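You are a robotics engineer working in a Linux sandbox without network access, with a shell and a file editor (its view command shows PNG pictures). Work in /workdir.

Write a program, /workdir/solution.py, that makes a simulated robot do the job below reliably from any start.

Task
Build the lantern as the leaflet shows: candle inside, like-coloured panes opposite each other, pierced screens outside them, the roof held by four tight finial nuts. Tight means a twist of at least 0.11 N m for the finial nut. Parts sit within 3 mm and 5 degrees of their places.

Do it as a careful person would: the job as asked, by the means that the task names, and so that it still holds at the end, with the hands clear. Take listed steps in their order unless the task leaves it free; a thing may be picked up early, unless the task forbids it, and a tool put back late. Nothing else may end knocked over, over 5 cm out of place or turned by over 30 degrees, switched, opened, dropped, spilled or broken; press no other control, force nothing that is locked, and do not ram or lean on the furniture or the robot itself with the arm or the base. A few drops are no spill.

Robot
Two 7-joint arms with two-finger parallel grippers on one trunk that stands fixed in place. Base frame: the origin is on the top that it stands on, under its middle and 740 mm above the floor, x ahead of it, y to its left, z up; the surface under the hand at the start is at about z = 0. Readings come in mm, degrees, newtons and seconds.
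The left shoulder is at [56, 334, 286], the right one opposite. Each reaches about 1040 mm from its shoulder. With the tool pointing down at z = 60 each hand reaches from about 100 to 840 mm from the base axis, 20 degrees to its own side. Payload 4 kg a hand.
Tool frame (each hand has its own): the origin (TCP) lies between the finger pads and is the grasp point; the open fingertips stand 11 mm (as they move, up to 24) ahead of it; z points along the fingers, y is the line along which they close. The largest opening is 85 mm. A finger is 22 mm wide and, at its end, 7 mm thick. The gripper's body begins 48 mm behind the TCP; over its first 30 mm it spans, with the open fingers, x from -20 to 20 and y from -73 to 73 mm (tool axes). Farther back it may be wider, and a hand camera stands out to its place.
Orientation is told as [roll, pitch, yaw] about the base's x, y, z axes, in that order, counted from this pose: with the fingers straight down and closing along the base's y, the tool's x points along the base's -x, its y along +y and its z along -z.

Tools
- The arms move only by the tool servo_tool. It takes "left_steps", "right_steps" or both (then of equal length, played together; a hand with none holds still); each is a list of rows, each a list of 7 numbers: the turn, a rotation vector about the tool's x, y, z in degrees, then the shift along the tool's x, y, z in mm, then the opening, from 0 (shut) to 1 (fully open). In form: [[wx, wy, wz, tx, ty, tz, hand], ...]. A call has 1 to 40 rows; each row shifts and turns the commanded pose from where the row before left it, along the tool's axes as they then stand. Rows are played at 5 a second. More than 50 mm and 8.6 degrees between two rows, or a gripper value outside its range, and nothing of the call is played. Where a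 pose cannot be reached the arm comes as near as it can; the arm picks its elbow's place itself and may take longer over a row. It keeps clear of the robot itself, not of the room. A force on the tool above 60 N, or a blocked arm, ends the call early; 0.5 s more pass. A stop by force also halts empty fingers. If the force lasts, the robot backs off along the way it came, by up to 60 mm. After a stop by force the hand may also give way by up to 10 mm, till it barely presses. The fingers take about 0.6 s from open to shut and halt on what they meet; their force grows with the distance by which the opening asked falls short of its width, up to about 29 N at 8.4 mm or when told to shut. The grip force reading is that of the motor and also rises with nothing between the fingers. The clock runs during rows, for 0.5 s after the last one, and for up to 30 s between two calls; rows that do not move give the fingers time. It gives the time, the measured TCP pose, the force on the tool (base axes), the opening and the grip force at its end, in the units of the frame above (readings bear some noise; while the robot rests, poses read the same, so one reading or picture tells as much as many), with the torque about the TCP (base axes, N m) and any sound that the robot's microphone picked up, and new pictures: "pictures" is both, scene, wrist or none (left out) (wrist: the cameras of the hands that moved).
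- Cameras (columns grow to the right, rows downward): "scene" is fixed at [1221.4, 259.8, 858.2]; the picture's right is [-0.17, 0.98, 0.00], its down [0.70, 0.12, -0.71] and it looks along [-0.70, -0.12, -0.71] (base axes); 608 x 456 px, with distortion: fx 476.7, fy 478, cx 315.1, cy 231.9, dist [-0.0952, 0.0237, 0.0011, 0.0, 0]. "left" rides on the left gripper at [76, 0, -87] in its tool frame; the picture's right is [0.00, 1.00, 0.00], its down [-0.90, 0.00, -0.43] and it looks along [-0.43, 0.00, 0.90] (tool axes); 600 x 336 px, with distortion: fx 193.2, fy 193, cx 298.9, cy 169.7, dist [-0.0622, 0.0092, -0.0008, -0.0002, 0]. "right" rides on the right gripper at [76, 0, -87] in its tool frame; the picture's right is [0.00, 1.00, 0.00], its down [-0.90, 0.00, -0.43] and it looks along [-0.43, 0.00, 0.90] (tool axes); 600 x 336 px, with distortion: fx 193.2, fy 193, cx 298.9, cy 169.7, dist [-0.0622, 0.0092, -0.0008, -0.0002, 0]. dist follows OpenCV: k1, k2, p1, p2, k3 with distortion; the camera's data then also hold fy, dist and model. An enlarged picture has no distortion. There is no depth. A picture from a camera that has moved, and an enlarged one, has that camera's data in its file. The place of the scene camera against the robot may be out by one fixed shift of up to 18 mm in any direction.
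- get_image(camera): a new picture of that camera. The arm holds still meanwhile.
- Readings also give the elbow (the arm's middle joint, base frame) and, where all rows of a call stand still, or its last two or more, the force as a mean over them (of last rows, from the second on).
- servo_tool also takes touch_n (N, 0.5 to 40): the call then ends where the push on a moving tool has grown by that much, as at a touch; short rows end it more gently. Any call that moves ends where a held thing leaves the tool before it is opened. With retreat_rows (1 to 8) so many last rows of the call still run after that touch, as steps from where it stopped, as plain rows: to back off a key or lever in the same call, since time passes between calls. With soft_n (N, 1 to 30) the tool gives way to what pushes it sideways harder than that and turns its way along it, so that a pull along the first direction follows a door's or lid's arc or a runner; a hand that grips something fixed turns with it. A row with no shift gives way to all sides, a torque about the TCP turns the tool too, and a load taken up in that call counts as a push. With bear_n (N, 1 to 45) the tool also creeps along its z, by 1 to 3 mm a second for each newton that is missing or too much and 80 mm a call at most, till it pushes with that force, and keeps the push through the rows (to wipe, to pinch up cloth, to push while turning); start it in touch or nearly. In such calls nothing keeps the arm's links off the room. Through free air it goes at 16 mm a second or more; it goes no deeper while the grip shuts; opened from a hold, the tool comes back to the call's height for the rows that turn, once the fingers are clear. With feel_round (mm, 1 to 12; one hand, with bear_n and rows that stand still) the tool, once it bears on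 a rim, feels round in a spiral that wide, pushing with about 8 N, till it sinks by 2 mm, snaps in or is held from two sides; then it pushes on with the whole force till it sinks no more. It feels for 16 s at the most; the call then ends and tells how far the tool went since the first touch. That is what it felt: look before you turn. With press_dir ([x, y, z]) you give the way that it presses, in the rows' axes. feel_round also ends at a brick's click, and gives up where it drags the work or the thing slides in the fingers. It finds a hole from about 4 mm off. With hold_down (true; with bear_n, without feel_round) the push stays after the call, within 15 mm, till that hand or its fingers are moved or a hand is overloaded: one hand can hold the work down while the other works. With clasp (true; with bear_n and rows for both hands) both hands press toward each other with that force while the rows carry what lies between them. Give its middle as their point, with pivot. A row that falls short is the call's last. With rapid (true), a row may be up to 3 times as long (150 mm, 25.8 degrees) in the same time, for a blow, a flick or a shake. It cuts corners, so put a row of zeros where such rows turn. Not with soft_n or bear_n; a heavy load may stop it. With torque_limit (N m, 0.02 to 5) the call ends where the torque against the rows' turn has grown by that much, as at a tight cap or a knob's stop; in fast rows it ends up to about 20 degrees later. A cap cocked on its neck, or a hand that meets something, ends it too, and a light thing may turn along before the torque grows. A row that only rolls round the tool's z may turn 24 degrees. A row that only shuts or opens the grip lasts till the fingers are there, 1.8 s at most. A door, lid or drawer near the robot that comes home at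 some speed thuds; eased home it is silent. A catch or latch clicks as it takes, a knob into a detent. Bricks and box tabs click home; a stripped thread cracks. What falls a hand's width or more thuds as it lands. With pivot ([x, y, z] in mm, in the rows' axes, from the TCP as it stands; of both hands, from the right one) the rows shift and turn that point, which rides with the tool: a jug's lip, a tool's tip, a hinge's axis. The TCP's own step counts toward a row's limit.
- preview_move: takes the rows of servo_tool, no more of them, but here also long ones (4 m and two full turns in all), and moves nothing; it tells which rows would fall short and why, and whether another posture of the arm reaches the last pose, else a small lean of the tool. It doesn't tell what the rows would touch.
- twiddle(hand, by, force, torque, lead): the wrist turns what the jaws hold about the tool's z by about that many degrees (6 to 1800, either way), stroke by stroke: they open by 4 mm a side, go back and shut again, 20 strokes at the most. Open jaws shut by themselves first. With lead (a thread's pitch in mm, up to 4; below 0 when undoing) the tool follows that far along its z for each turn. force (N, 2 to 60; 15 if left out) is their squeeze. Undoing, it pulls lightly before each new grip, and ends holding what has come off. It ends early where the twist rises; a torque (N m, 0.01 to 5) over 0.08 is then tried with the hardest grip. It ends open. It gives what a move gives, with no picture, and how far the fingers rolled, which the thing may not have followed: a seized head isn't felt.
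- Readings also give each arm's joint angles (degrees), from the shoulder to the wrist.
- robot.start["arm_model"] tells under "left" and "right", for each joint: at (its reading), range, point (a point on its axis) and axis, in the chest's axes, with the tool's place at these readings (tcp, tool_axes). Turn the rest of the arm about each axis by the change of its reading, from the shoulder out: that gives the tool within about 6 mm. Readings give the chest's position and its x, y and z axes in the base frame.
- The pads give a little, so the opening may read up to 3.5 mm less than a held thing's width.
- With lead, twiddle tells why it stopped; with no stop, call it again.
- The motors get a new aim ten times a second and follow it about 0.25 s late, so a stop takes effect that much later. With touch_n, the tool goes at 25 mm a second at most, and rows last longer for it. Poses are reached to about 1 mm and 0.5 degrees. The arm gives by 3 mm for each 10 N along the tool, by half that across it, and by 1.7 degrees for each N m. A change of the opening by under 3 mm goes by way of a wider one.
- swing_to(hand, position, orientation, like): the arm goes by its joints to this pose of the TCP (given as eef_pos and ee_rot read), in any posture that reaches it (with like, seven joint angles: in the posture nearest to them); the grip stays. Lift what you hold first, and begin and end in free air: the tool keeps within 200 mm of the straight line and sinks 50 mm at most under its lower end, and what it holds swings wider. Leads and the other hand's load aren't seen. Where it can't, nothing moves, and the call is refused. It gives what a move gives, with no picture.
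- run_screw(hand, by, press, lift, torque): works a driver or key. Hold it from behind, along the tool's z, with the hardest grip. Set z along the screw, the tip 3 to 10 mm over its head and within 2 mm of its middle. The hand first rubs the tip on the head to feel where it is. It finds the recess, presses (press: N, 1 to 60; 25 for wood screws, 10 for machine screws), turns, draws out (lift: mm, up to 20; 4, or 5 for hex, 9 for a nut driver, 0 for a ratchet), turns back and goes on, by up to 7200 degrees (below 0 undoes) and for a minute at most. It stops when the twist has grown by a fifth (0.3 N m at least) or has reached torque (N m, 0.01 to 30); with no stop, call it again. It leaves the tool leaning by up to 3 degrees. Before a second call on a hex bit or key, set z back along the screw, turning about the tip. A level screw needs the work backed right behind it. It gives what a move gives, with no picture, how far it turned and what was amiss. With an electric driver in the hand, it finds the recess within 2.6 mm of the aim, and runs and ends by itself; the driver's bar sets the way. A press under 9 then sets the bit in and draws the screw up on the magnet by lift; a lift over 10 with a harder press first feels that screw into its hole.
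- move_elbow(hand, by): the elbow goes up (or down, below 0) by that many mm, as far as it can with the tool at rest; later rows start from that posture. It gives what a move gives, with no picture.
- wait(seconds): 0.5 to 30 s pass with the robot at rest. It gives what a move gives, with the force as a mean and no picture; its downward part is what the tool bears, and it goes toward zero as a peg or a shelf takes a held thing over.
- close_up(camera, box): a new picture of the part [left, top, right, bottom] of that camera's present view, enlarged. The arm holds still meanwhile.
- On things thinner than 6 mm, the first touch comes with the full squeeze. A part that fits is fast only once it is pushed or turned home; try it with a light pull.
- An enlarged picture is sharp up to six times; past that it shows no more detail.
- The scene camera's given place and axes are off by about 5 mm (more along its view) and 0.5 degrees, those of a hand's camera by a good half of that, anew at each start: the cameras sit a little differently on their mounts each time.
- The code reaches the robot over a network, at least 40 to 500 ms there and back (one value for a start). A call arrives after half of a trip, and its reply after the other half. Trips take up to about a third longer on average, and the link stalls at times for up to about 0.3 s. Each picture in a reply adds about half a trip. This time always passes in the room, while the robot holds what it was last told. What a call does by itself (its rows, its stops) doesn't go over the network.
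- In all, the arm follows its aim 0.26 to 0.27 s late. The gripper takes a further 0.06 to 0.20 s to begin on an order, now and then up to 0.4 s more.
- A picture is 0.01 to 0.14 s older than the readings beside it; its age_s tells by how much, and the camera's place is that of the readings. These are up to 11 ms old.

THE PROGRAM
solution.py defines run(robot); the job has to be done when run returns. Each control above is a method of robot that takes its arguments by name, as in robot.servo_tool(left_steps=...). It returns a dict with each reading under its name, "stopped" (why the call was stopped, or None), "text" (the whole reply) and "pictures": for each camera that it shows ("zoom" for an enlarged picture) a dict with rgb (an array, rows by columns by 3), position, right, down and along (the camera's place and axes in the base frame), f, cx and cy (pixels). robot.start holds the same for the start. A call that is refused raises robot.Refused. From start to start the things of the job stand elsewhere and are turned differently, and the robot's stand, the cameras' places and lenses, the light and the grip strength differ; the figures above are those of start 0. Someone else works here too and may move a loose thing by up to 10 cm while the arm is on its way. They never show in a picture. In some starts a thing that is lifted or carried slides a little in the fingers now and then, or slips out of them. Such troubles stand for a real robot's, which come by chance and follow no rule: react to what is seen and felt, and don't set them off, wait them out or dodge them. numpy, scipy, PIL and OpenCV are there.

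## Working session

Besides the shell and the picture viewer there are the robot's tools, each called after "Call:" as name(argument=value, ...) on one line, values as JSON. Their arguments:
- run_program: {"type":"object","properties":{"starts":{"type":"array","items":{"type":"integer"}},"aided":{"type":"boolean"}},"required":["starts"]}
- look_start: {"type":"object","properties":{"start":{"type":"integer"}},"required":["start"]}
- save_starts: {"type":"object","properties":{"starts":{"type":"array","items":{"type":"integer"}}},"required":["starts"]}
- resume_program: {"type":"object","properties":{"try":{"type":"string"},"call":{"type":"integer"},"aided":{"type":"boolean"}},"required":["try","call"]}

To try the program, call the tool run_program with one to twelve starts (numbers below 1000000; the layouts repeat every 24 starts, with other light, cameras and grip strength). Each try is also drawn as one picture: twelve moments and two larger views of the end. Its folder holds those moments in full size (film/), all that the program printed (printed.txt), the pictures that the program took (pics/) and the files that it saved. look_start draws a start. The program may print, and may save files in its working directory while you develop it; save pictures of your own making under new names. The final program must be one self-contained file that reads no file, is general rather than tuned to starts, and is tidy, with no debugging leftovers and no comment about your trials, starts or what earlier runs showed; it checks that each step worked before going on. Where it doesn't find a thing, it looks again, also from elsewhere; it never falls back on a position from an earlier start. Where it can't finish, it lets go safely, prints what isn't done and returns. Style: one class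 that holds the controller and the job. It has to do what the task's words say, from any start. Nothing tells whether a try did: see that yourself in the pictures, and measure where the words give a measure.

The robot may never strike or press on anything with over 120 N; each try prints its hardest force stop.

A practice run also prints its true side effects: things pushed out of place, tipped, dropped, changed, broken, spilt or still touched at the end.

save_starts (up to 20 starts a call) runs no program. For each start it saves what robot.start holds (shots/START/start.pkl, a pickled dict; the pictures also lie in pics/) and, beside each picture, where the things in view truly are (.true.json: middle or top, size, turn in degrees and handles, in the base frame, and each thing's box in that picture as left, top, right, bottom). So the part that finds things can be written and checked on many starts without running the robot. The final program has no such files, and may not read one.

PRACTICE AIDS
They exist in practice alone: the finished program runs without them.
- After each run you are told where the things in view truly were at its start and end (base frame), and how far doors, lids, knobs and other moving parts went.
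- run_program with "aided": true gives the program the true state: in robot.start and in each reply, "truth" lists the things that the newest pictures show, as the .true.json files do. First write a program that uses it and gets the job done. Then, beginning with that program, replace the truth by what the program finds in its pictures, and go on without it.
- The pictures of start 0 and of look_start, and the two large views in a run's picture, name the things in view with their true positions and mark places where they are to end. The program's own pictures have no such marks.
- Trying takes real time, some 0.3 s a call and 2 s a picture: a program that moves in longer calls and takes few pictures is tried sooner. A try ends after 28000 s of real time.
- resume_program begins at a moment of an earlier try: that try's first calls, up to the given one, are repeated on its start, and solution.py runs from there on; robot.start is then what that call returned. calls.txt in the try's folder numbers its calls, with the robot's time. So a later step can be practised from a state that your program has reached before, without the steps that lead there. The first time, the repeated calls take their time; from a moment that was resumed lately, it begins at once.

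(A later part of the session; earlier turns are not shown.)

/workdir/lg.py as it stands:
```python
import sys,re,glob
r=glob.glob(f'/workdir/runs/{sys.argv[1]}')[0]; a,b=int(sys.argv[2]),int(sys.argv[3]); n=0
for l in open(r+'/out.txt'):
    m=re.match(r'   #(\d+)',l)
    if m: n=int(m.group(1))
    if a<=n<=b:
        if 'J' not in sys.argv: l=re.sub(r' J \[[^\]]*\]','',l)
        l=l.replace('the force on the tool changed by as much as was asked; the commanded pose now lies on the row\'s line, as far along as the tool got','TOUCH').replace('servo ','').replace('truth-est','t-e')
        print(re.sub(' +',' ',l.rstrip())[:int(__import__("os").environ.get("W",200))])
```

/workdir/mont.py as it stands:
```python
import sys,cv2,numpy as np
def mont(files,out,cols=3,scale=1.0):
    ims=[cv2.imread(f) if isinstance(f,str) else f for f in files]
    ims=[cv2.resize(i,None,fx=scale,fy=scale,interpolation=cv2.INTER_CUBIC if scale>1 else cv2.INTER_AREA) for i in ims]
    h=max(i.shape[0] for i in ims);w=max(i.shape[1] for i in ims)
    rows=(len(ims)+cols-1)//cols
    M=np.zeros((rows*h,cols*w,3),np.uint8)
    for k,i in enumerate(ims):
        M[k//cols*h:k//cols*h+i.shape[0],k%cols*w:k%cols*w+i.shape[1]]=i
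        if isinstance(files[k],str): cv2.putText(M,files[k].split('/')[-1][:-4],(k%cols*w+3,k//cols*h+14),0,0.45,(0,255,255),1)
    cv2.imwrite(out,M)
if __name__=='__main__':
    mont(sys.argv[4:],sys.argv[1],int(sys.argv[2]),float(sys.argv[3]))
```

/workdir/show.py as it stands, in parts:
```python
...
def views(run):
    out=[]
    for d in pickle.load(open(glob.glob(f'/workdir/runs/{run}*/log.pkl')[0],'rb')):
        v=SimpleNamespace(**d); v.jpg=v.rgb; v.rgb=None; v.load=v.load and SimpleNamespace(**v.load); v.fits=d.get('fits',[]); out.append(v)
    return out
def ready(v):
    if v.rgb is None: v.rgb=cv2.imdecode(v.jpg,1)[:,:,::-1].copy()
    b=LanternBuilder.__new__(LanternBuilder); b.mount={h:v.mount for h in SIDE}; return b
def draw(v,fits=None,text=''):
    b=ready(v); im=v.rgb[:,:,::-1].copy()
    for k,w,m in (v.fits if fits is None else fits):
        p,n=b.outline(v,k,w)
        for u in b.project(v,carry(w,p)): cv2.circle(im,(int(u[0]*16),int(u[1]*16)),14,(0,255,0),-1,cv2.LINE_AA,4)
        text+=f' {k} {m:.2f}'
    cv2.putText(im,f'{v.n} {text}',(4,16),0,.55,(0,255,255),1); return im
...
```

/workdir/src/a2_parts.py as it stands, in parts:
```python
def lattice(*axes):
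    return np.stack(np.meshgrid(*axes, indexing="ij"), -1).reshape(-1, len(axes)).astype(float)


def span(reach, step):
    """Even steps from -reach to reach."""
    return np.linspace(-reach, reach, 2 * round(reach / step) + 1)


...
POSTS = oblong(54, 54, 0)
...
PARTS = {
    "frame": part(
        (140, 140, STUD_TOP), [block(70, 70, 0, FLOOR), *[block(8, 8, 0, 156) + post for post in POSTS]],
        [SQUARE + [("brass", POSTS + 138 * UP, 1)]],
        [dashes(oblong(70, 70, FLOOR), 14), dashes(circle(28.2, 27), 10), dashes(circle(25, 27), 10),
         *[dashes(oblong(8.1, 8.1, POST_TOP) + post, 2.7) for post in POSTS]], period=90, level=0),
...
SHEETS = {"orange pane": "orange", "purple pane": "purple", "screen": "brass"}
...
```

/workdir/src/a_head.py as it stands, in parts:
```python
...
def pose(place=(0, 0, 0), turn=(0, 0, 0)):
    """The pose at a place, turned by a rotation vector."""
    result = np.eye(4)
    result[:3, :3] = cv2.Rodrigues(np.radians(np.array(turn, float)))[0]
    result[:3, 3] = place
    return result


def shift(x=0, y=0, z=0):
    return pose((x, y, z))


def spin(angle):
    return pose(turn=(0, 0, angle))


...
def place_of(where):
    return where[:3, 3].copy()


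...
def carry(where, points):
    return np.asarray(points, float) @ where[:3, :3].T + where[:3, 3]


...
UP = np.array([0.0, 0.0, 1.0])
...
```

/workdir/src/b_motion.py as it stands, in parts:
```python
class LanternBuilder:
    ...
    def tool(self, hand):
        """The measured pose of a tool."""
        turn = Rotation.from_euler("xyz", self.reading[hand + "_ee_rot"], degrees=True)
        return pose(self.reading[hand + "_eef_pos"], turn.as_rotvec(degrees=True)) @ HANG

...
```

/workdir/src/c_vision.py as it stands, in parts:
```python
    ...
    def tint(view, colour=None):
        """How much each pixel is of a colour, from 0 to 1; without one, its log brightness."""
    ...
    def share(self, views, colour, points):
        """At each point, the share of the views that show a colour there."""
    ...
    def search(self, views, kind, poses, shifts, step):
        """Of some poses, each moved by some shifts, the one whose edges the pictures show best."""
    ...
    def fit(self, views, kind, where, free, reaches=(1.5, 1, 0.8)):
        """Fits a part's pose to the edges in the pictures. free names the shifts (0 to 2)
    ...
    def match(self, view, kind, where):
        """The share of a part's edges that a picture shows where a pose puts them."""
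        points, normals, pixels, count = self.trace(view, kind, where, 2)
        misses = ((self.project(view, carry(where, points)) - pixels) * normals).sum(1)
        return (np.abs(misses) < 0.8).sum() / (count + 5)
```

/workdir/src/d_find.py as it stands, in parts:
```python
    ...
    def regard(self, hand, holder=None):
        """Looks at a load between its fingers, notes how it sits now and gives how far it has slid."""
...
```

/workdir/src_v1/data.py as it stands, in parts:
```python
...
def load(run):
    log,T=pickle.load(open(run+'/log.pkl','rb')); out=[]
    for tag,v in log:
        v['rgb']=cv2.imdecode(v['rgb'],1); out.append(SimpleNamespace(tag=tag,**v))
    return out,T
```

View /workdir/pics/m.png

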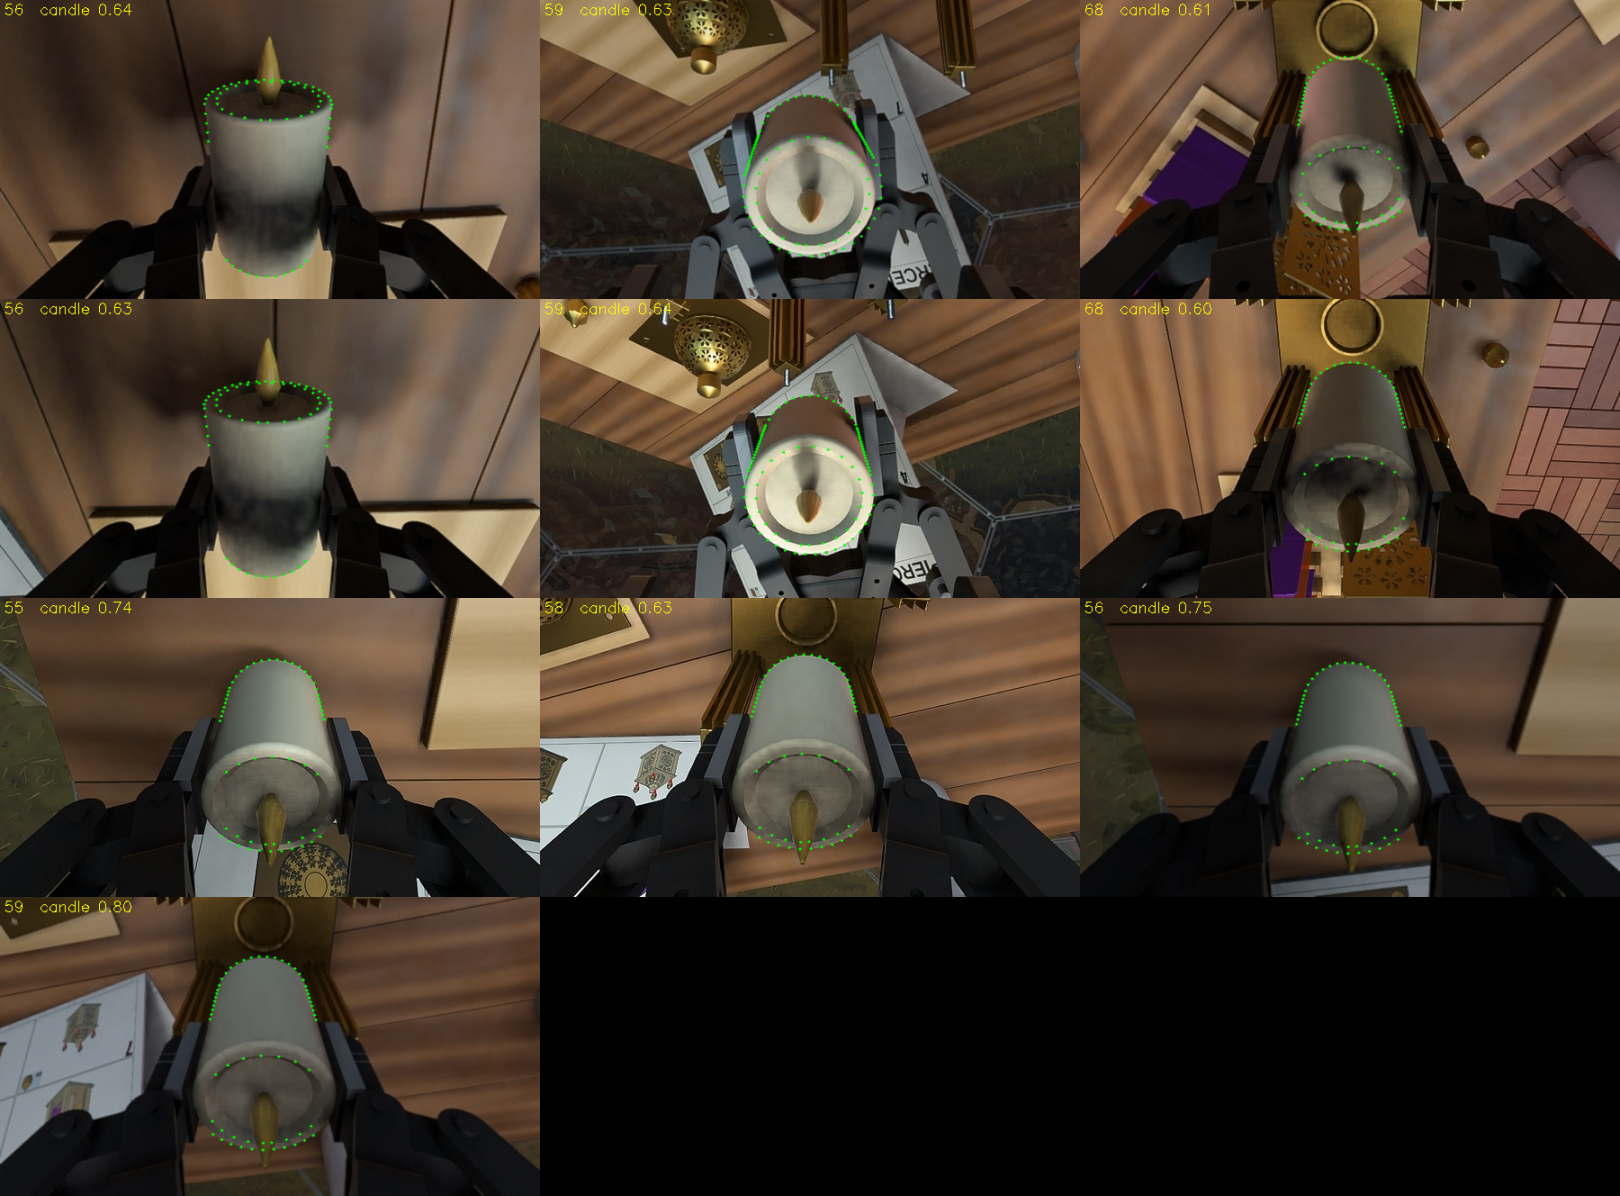

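```bash
cd /workdir && cat > /tmp/l1.py <<'E'
import sys,glob,os; sys.argv=['x']; sys.path.insert(0,'/workdir')
import show
from show import *
def truth_pose(t,z): return pose((*t['centre'][:2],z))@spin(t['yaw'])
D=[]
for r in sorted(glob.glob('/workdir/runs/0[12][90]_*')):
    r=os.path.basename(r)
    if not r.startswith(('019','020')): continue
    for v in views(r+'/../'+r):
        ks=[k for k,_,_ in v.fits]
        if ks and ks[0] in('lantern','stud') or (hasattr(v,'regard') and v.regard[0]=='nut') or (ks and ks[0]=='nut' and 'confirm' in v.by):
            v.run=r; D.append(v)
pickle.dump([vars(v)|{'load':v.load and vars(v.load)} for v in D],open('/tmp/D.pkl','wb'))
print(len(D)); 
for v in D[:6]: print(v.run,v.n,[k for k,_,_ in v.fits],[(t['name'],t['centre'],t['yaw']) for t in v.truth])
E
python3 /tmp/l1.py | cut -c1-700; grep -h "  lower" runs/019_*/out.txt | head -0; for d in runs/019_*; do echo $d $(awk '/STEP set_nut/{f=1; printf "| "} f&&/  lower/{printf "%s ",$2}' $d/out.txt); done
```

```text
193
019_start1 242 ['nut'] [('lantern frame', [360.0, 137.0, 80.0], 81.0), ('pierced screen', [370.0, 194.0, 80.0], 171.0), ('pierced screen', [418.0, 128.0, 80.0], -99.0), ('pierced screen', [351.0, 81.0, 80.0], 171.0), ('pierced screen', [303.0, 147.0, 80.0], -99.0), ('orange pane', [411.0, 128.0, 80.0], -99.0), ('purple pane', [369.0, 188.0, 80.0], 171.0), ('orange pane', [310.0, 145.0, 80.0], -100.0), ('purple pane', [352.0, 87.0, 80.0], 171.0), ('pillar candle', [360.0, 137.0, 61.0], 105.0), ('lantern roof', [359.0, 137.0, 186.0], -100.0), ('finial nut', [716.0, 61.0, 15.0], -66.0), ('finial nut', [756.0, 94.0, 15.0], -3.0), ('finial nut', [744.0, 211.0, 23.0], 67.0), ('finial nut', [731.0,
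019_start1 248 ['lantern'] [('lantern frame', [360.0, 137.0, 80.0], 81.0), ('pierced screen', [370.0, 194.0, 80.0], 171.0), ('pierced screen', [418.0, 128.0, 80.0], -99.0), ('pierced screen', [351.0, 81.0, 80.0], 171.0), ('pierced screen', [303.0, 147.0, 80.0], -99.0), ('orange pane', [411.0, 128.0, 80.0], -99.0), ('purple pane', [369.0, 188.0, 80.0], 171.0), ('orange pane', [310.0, 145.0, 80.0], -100.0), ('purple pane', [352.0, 87.0, 80.0], 171.0), ('pillar candle', [360.0, 137.0, 61.0], 105.0), ('lantern roof', [359.0, 137.0, 186.0], -100.0), ('finial nut', [716.0, 61.0, 15.0], -66.0), ('finial nut', [756.0, 94.0, 15.0], -3.0), ('finial nut', [744.0, 211.0, 23.0], 67.0), ('finial nut', [31
019_start1 249 ['stud'] [('lantern frame', [360.0, 137.0, 80.0], 81.0), ('pierced screen', [370.0, 194.0, 80.0], 171.0), ('pierced screen', [418.0, 128.0, 80.0], -99.0), ('pierced screen', [351.0, 81.0, 80.0], 171.0), ('pierced screen', [303.0, 147.0, 80.0], -99.0), ('orange pane', [411.0, 128.0, 80.0], -99.0), ('purple pane', [369.0, 188.0, 80.0], 171.0), ('orange pane', [310.0, 145.0, 80.0], -100.0), ('purple pane', [352.0, 87.0, 80.0], 171.0), ('pillar candle', [360.0, 137.0, 61.0], 105.0), ('lantern roof', [359.0, 137.0, 186.0], -100.0), ('finial nut', [716.0, 61.0, 15.0], -66.0), ('finial nut', [756.0, 94.0, 15.0], -3.0), ('finial nut', [744.0, 211.0, 23.0], 67.0), ('finial nut', [314.0
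019_start1 263 ['nut'] [('lantern frame', [359.0, 138.0, 80.0], 81.0), ('pierced screen', [369.0, 195.0, 80.0], 171.0), ('pierced screen', [417.0, 128.0, 80.0], -99.0), ('pierced screen', [350.0, 81.0, 80.0], 171.0), ('pierced screen', [302.0, 148.0, 80.0], -99.0), ('orange pane', [410.0, 129.0, 80.0], -99.0), ('purple pane', [368.0, 189.0, 80.0], 171.0), ('orange pane', [310.0, 146.0, 80.0], -99.0), ('purple pane', [351.0, 87.0, 80.0], 171.0), ('pillar candle', [359.0, 138.0, 61.0], 105.0), ('lantern roof', [358.0, 137.0, 186.0], -99.0), ('finial nut', [716.0, 61.0, 15.0], -66.0), ('finial nut', [756.0, 94.0, 15.0], -3.0), ('finial nut', [706.0, 260.0, 23.0], 62.0), ('finial nut', [315.0, 2
019_start1 281 ['nut'] [('lantern frame', [359.0, 138.0, 80.0], 81.0), ('pierced screen', [369.0, 195.0, 80.0], 171.0), ('pierced screen', [417.0, 128.0, 80.0], -99.0), ('pierced screen', [350.0, 81.0, 80.0], 171.0), ('pierced screen', [302.0, 148.0, 80.0], -99.0), ('orange pane', [410.0, 129.0, 80.0], -99.0), ('purple pane', [368.0, 189.0, 80.0], 171.0), ('orange pane', [310.0, 146.0, 80.0], -99.0), ('purple pane', [351.0, 87.0, 80.0], 171.0), ('pillar candle', [359.0, 138.0, 61.0], 105.0), ('lantern roof', [358.0, 137.0, 186.0], -99.0), ('finial nut', [716.0, 61.0, 15.0], -66.0), ('finial nut', [756.0, 94.0, 15.0], -3.0), ('finial nut', [706.0, 260.0, 23.0], 62.0), ('finial nut', [315.0, 2
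019_start1 287 ['lantern'] [('lantern frame', [359.0, 138.0, 80.0], 81.0), ('pierced screen', [369.0, 195.0, 80.0], 171.0), ('pierced screen', [417.0, 128.0, 80.0], -99.0), ('pierced screen', [350.0, 81.0, 80.0], 171.0), ('pierced screen', [302.0, 148.0, 80.0], -99.0), ('orange pane', [410.0, 129.0, 80.0], -99.0), ('purple pane', [368.0, 189.0, 80.0], 171.0), ('orange pane', [310.0, 146.0, 80.0], -99.0), ('purple pane', [351.0, 87.0, 80.0], 171.0), ('pillar candle', [359.0, 138.0, 61.0], 105.0), ('lantern roof', [358.0, 137.0, 186.0], -99.0), ('finial nut', [716.0, 61.0, 15.0], -66.0), ('finial nut', [756.0, 94.0, 15.0], -3.0), ('finial nut', [402.0, 74.0, 215.0], 68.0), ('finial nut', [315.
runs/019_start1 | -0.2 | 5.4 7.0 1.1 | 1.3 0.7 3.2 -0.5 | 0.9 -0.1
runs/019_start10 | 0.6 5.5 5.5 -0.9 | -0.3 | 0.7 1.4 | 0.5 6.7 6.7 13.3 8.4 | -0.7
runs/019_start11 | 0.2 5.9 6.0 6.1 -0.1 | 5.5 -0.5 | -0.7 | 0.3 -0.7 0.9 0.2 | 0.0 -0.7 | 0.1 -0.5
runs/019_start13 | 6.3 0.1 | 0.7 | -1.1 | -0.4 1.4 0.1
runs/019_start14
runs/019_start17 | -0.8 | | -0.3 | -0.8 | -0.5 5.8 -0.6
runs/019_start2
runs/019_start3
runs/019_start4 | 7.4 7.4 7.2 0.2 | 6.6 8.1 7.8 1.4 | 5.9 5.6 5.9 0.0
runs/019_start5 | 1.8 1.3 -0.6 | | |
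runs/019_start7
runs/019_start8
```

```bash
cd /workdir && cat > /tmp/l2.py <<'E'
import sys; sys.argv=['x']; sys.path.insert(0,'/workdir')
from show import *
D=[SimpleNamespace(**d) for d in pickle.load(open('/tmp/D.pkl','rb'))]
for v in D: v.load=v.load and SimpleNamespace(**v.load)
def tp(v,name,z=0):
    t=[t for t in v.truth if t['name']==name]
    return t and pose((*t[0]['centre'][:2],z))@spin(t[0]['yaw'])
rng=np.random.default_rng(0)
P=PARTS['lantern']; E0=P.edges.copy()
L=[v for v in D if v.fits and v.fits[0][0]=='lantern' and 'confirm' in v.by and len(tp(v,'lantern frame'))]
print(len(L))
for col,flip in ((None,0),('brass',0),('brass',1),('yellow',0),('yellow',1)):
    P.colour=col; P.edges=E0[:,::-1] if flip else E0
    R=[]
    for v in L:
        b=ready(v); T=tp(v,'lantern frame'); w=shift(*rng.uniform(-3,3,2))@T
        w=b.search([v],'lantern',[w],lattice(span(4,1),span(4,1),(0,)),1.2); w=b.fit([v],'lantern',w,[0,1,5])
        R.append((norm(place_of(w-T)),b.match(v,'lantern',w)))
    R=np.array(R); print(col,flip,'err',np.percentile(R[:,0],[50,80,95,100]),'match',np.percentile(R[:,1],[0,5,20,50,100]))
E
python3 /tmp/l2.py
```

```text
60
None 0 err [1.11 1.83 2.76 6.83] match [0.   0.52 0.65 0.76 0.89]
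brass 0 err [ 6.73  8.26 10.43 12.15] match [0.   0.   0.01 0.04 0.26]
brass 1 err [1.25 2.   3.02 6.96] match [0.   0.17 0.39 0.83 0.96]
yellow 0 err [ 6.6   8.12  9.32 11.38] match [0.   0.02 0.03 0.07 0.29]
yellow 1 err [1.11 2.15 3.84 7.2 ] match [0.   0.19 0.47 0.84 0.94]
```

```bash
cd /workdir && cat >> /tmp/l2.py <<'E'
P.colour='yellow'; P.edges=E0[:,::-1]
R=[]
for v in L:
    b=ready(v); T=tp(v,'lantern frame'); w=b.search([v],'lantern',[T],lattice(span(4,1),span(4,1),(0,)),1.2); w=b.fit([v],'lantern',w,[0,1,5])
    R.append((b.match(v,'lantern',w),v,w))
R.sort(key=lambda r:r[0]); ims=[]
for m,v,w in R[1:13:2]:
    b=ready(v); ims+=[draw(v,[('lantern',w,m)],v.run), np.repeat((b.tint(v,'brass')*255).astype(np.uint8)[...,None],3,2), np.repeat((b.tint(v,'yellow')*255).astype(np.uint8)[...,None],3,2)]
mont(ims,'/workdir/pics/m.png',3,.8)
E
sed -i 's/^for col,flip in .*/for col,flip in ():/' /tmp/l2.py; python3 /tmp/l2.py
```

```text
60
```

View /workdir/pics/m.png

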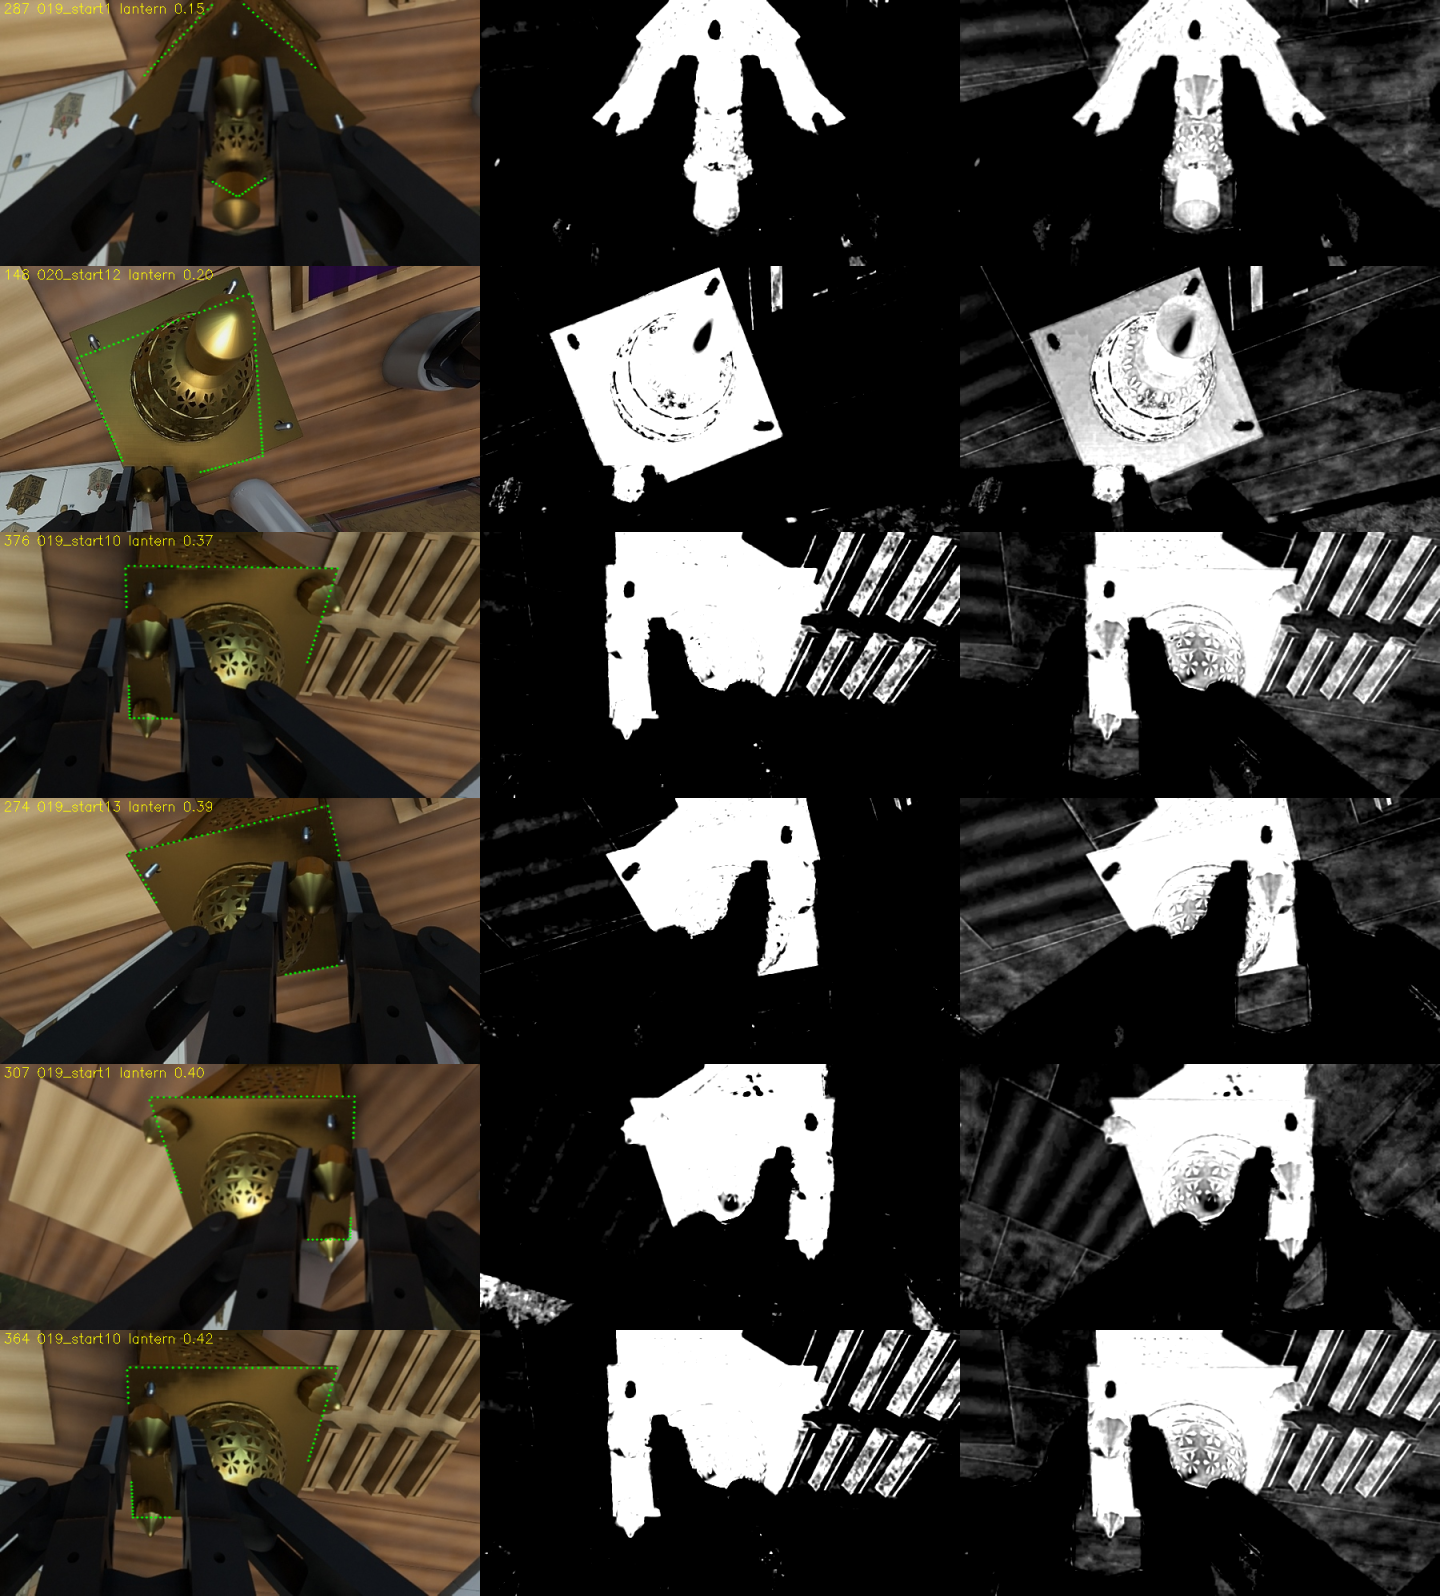

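```bash
cd /workdir && cat > /tmp/l3.py <<'E'
import sys; sys.argv=['x']; sys.path.insert(0,'/workdir')
from show import *
D=[SimpleNamespace(**d) for d in pickle.load(open('/tmp/D.pkl','rb'))]
for v in D: v.load=v.load and SimpleNamespace(**v.load)
def tp(v,name,z=0):
    t=[t for t in v.truth if t['name']==name]
    return t and pose((*t[0]['centre'][:2],z))@spin(t[0]['yaw'])
rng=np.random.default_rng(0)
from collections import defaultdict
R=defaultdict(list)
for v in D:
    if not v.fits: continue
    k,w,m=v.fits[0]; b=ready(v)
    if k=='stud' and len(tp(v,'lantern frame')):
        T=min(carry(tp(v,'lantern frame',149),POSTS),key=lambda p:norm(p-place_of(w)))
        if norm(T-place_of(w))>8: continue
        w=pose(T+(*rng.uniform(-6,6,2),0)); w=b.search([v],k,[w],lattice(span(8,1),span(8,1),(0,)),1.2); w=b.fit([v],k,w,[0,1])
        R['stud',v.run].append((*((T-place_of(w))@v.tool[:3,:3])[:2],b.match(v,k,w)))
    if k=='nut':
        c=carry(w,(0,0,15)); t=min([t for t in v.truth if t['name']=='finial nut'],key=lambda t:norm(c-t['centre']))
        if t['tilt']>3 or norm(c-t['centre'])>8: continue
        if 'confirm' in v.by:
            R['nut confirm',v.run].append((*((t['centre']-c)@v.tool[:3,:3])[:2],m))
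            w=b.fit([v],k,w,[0,1]); c=carry(w,(0,0,15))
            R['nut single',v.run].append((*((t['centre']-c)@v.tool[:3,:3])[:2],b.match(v,k,w)))
        else:
            w=pose(np.array(t['centre'])-15*UP); w=b.fit([v],k,w,[0,1],(2,1.2,.8)); c=carry(w,(0,0,15))
            R['nut hand',v.run].append((*((t['centre']-c)@v.tool[:3,:3])[:2],b.match(v,k,w)))
for k in sorted(R): a=np.array(R[k]); print(k,len(a),a.mean(0),a.std(0),a[:,2].min().round(2))
E
python3 /tmp/l3.py
```

```text
('nut confirm', '019_start1') 5 [ 0.05 -0.46  0.82] [0.35 0.43 0.09] 0.68
('nut confirm', '019_start10') 8 [ 0.33 -0.35  0.81] [0.6  0.3  0.07] 0.68
('nut confirm', '019_start11') 8 [ 0.16 -0.1   0.81] [0.32 0.28 0.07] 0.73
('nut confirm', '019_start13') 4 [-0.18 -0.18  0.8 ] [0.43 0.2  0.09] 0.66
('nut confirm', '019_start17') 5 [ 0.05 -0.46  0.82] [0.35 0.43 0.09] 0.68
('nut confirm', '019_start4') 3 [-0.15 -0.23  0.86] [0.53 0.24 0.01] 0.86
('nut confirm', '019_start5') 2 [ 0.46 -0.91  0.75] [0.05 0.32 0.  ] 0.75
('nut confirm', '020_start12') 2 [ 0.77 -0.64  0.88] [0.26 0.25 0.03] 0.86
('nut confirm', '020_start14') 1 [-0.12  0.35  0.8 ] [0. 0. 0.] 0.8
('nut confirm', '020_start8') 1 [ 0.53 -0.31  0.82] [0. 0. 0.] 0.82
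('nut hand', '020_start12') 4 [-0.11 -0.26  0.65] [0.47 0.33 0.09] 0.58
('nut hand', '020_start14') 6 [0.51 0.05 0.64] [0.46 0.43 0.05] 0.57
('nut hand', '020_start8') 6 [0.36 0.19 0.66] [0.62 0.18 0.03] 0.61
('nut single', '019_start1') 5 [ 0.04 -0.44  0.8 ] [0.34 0.43 0.1 ] 0.64
('nut single', '019_start10') 8 [ 0.4  -0.34  0.8 ] [0.66 0.28 0.07] 0.68
('nut single', '019_start11') 8 [ 0.16 -0.08  0.78] [0.32 0.29 0.09] 0.64
('nut single', '019_start13') 4 [-0.17 -0.2   0.79] [0.41 0.21 0.09] 0.64
('nut single', '019_start17') 5 [ 0.04 -0.44  0.8 ] [0.34 0.43 0.1 ] 0.64
('nut single', '019_start4') 3 [-0.18 -0.34  0.83] [0.54 0.32 0.04] 0.79
('nut single', '019_start5') 2 [ 0.46 -0.93  0.74] [0.09 0.32 0.01] 0.73
('nut single', '020_start12') 2 [ 0.78 -0.64  0.83] [0.24 0.29 0.06] 0.77
('nut single', '020_start14') 1 [-0.1   0.19  0.75] [0. 0. 0.] 0.75
('nut single', '020_start8') 1 [ 0.57 -0.28  0.77] [0. 0. 0.] 0.77
('stud', '019_start1') 5 [ 0.28 -0.3   0.87] [0.21 0.33 0.03] 0.82
('stud', '019_start10') 9 [ 0.3  -0.21  0.86] [0.33 0.38 0.01] 0.85
('stud', '019_start11') 8 [ 0.31 -0.39  0.94] [0.47 0.3  0.  ] 0.93
('stud', '019_start13') 5 [ 0.18 -0.24  0.89] [0.4 0.4 0. ] 0.89
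('stud', '019_start17') 5 [ 0.27 -0.3   0.87] [0.2  0.33 0.03] 0.82
('stud', '019_start4') 9 [0.35 0.26 0.84] [0.13 0.14 0.01] 0.82
('stud', '019_start5') 1 [ 0.56 -0.48  0.83] [0. 0. 0.] 0.83
('stud', '020_start12') 6 [ 1.48 -1.13  0.41] [0.92 0.94 0.19] 0.25
('stud', '020_start14') 2 [ 0.52 -0.53  0.89] [0.09 0.07 0.03] 0.86
('stud', '020_start8') 2 [ 0.94 -0.41  0.83] [0.12 0.05 0.02] 0.81
```

```bash
cd /workdir && W=230 python3 lg.py 020_start12 255 272 J | grep -v -E "HELD|match"; sed -n '263,268p' runs/020_start12/calls.txt | cut -c1-300
```

```text
 #255 423s l [565.5, -9.9, 381.1] [0.2, 3.7, 146.2] o 85.3 F [0.3, 0.1, -0.6] J [ 34 44 0 27 0 105 0] stops so far: 1, the hardest at 60 N
 #257 425s l [445.1, 70.6, 385.0] [0.3, -0.2, 145.8] o 85.3 F [-0.2, -0.2, -1.2] J [32 21 -2 66 0 93 0] stops so far: 1, the hardest at 60 N
 #259 428s l [517.0, 264.3, 382.8] [0.1, -0.1, 172.2] o 85.3 F [0.4, -0.9, -0.2] J [13 20 8 67 -3 92 2] stops so far: 1, the hardest at 60 N
 #261 430s l [360.8, 286.2, 382.8] [0.1, 0.0, 171.8] o 85.3 F [-0.1, -1.1, -1.1] J [14 -2 6 94 0 87 0] stops so far: 1, the hardest at 60 N
 #263 432s l [310.6, 160.9, 382.6] [0.1, 0.0, 146.1] o 85.3 F [0.5, -0.4, 0.6] J [26 -1 -7 94 0 87 1] stops so far: 1, the hardest at 60 N
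x: row 22 steps farther than a row can; nothing moved
 #266 435s l [439.4, 402.5, 374.7] [0.1, 0.1, 180.0] o 85.3 F [0.8, 0.9, 0.3] J [ 1 10 15 84 -3 87 14] stops so far: 1, the hardest at 60 N
 #267 437s r [339.7, -370.3, 375.7] [0.1, 0.2, -179.9] o 84.7 F [-0.3, -0.8, -0.4] J [ 1 -5 8 98 1 86 8] stops so far: 1, the hardest at 60 N
 #268 440s l [542.6, 49.4, 295.4] [-0.2, 0.0, 149.6] o 85.3 F [-0.3, -0.2, -0.2] J [31 36 2 59 -1 86 1] stops so far: 1, the hardest at 60 N
 #270 442s l [609.3, 231.8, 298.2] [0.2, 0.1, 169.7] o 85.3 F [0.7, 0.5, 0.6] J [13 35 7 59 -4 86 3] stops so far: 1, the hardest at 60 N
 inspect left nut True [685.4 97.5 0. ] y0.0 t0.0
 nut t-e [ 0.6 -0.5 0. ] yaw -1.0 tilt 0 0.0
 choose nut ('take tw-30 lean0 hold', '[ 0. 0. 24.] y180.0 t180.0', False) 0.0s
 #272 447s l [684.8, 96.8, 85.2] [0.2, 0.2, 120.1] o 34.7 F [0.0, 0.4, -0.2] J [19 61 -3 47 2 72 38] stops so far: 1, the hardest at 60 N
 confirm nut True [-0. 0. 0.]
 nut t-e [ 0.7 -0.6 0. ] yaw -1.0 tilt 0 0.0
263 432.0 s servo_tool
264 432.1 s close_up
265 435.4 s servo_tool
266 436.8 s servo_tool
267 439.7 s servo_tool
268 439.8 s close_up
```

```bash
cd /workdir && cat > /tmp/l4.py <<'E'
import sys,glob,os; sys.argv=['x']; sys.path.insert(0,'/workdir')
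from show import *
from collections import defaultdict
R=defaultdict(list)
for r in sorted(glob.glob('/workdir/runs/0[12][90]_*')):
    r=os.path.basename(r)
    if not r.startswith(('019','020')): continue
    for d in pickle.load(open(f'/workdir/runs/{r}/log.pkl','rb')):
        v=SimpleNamespace(**d); v.jpg=v.rgb; v.rgb=None; v.fits=d.get('fits',[])
        if v.fits and v.fits[-1][0] in SHEETS and 'inspect' in v.by and v.fits[-1][2]>.38:
            k,w,m=v.fits[-1]; b=ready(v); rim=carry(w,lattice(span(36,6),(0,),(124,)))[None]
            R[k].append([b.share([v],c,rim).mean() for c in ('orange','purple','brass')]+[m])
for k in R: a=np.array(R[k]); print(k,len(a),a.min(0),np.median(a,0),a.max(0))
E
python3 /tmp/l4.py
```

```text
orange pane 26 [0.29 0.   0.   0.51] [0.57 0.   0.05 0.6 ] [0.62 0.   0.33 0.81]
purple pane 17 [0.   0.53 0.   0.46] [0.   0.62 0.   0.63] [0.   0.62 0.   0.82]
screen 35 [0.   0.   0.17 0.47] [0.   0.   0.6  0.63] [0.   0.   0.62 0.84]
```

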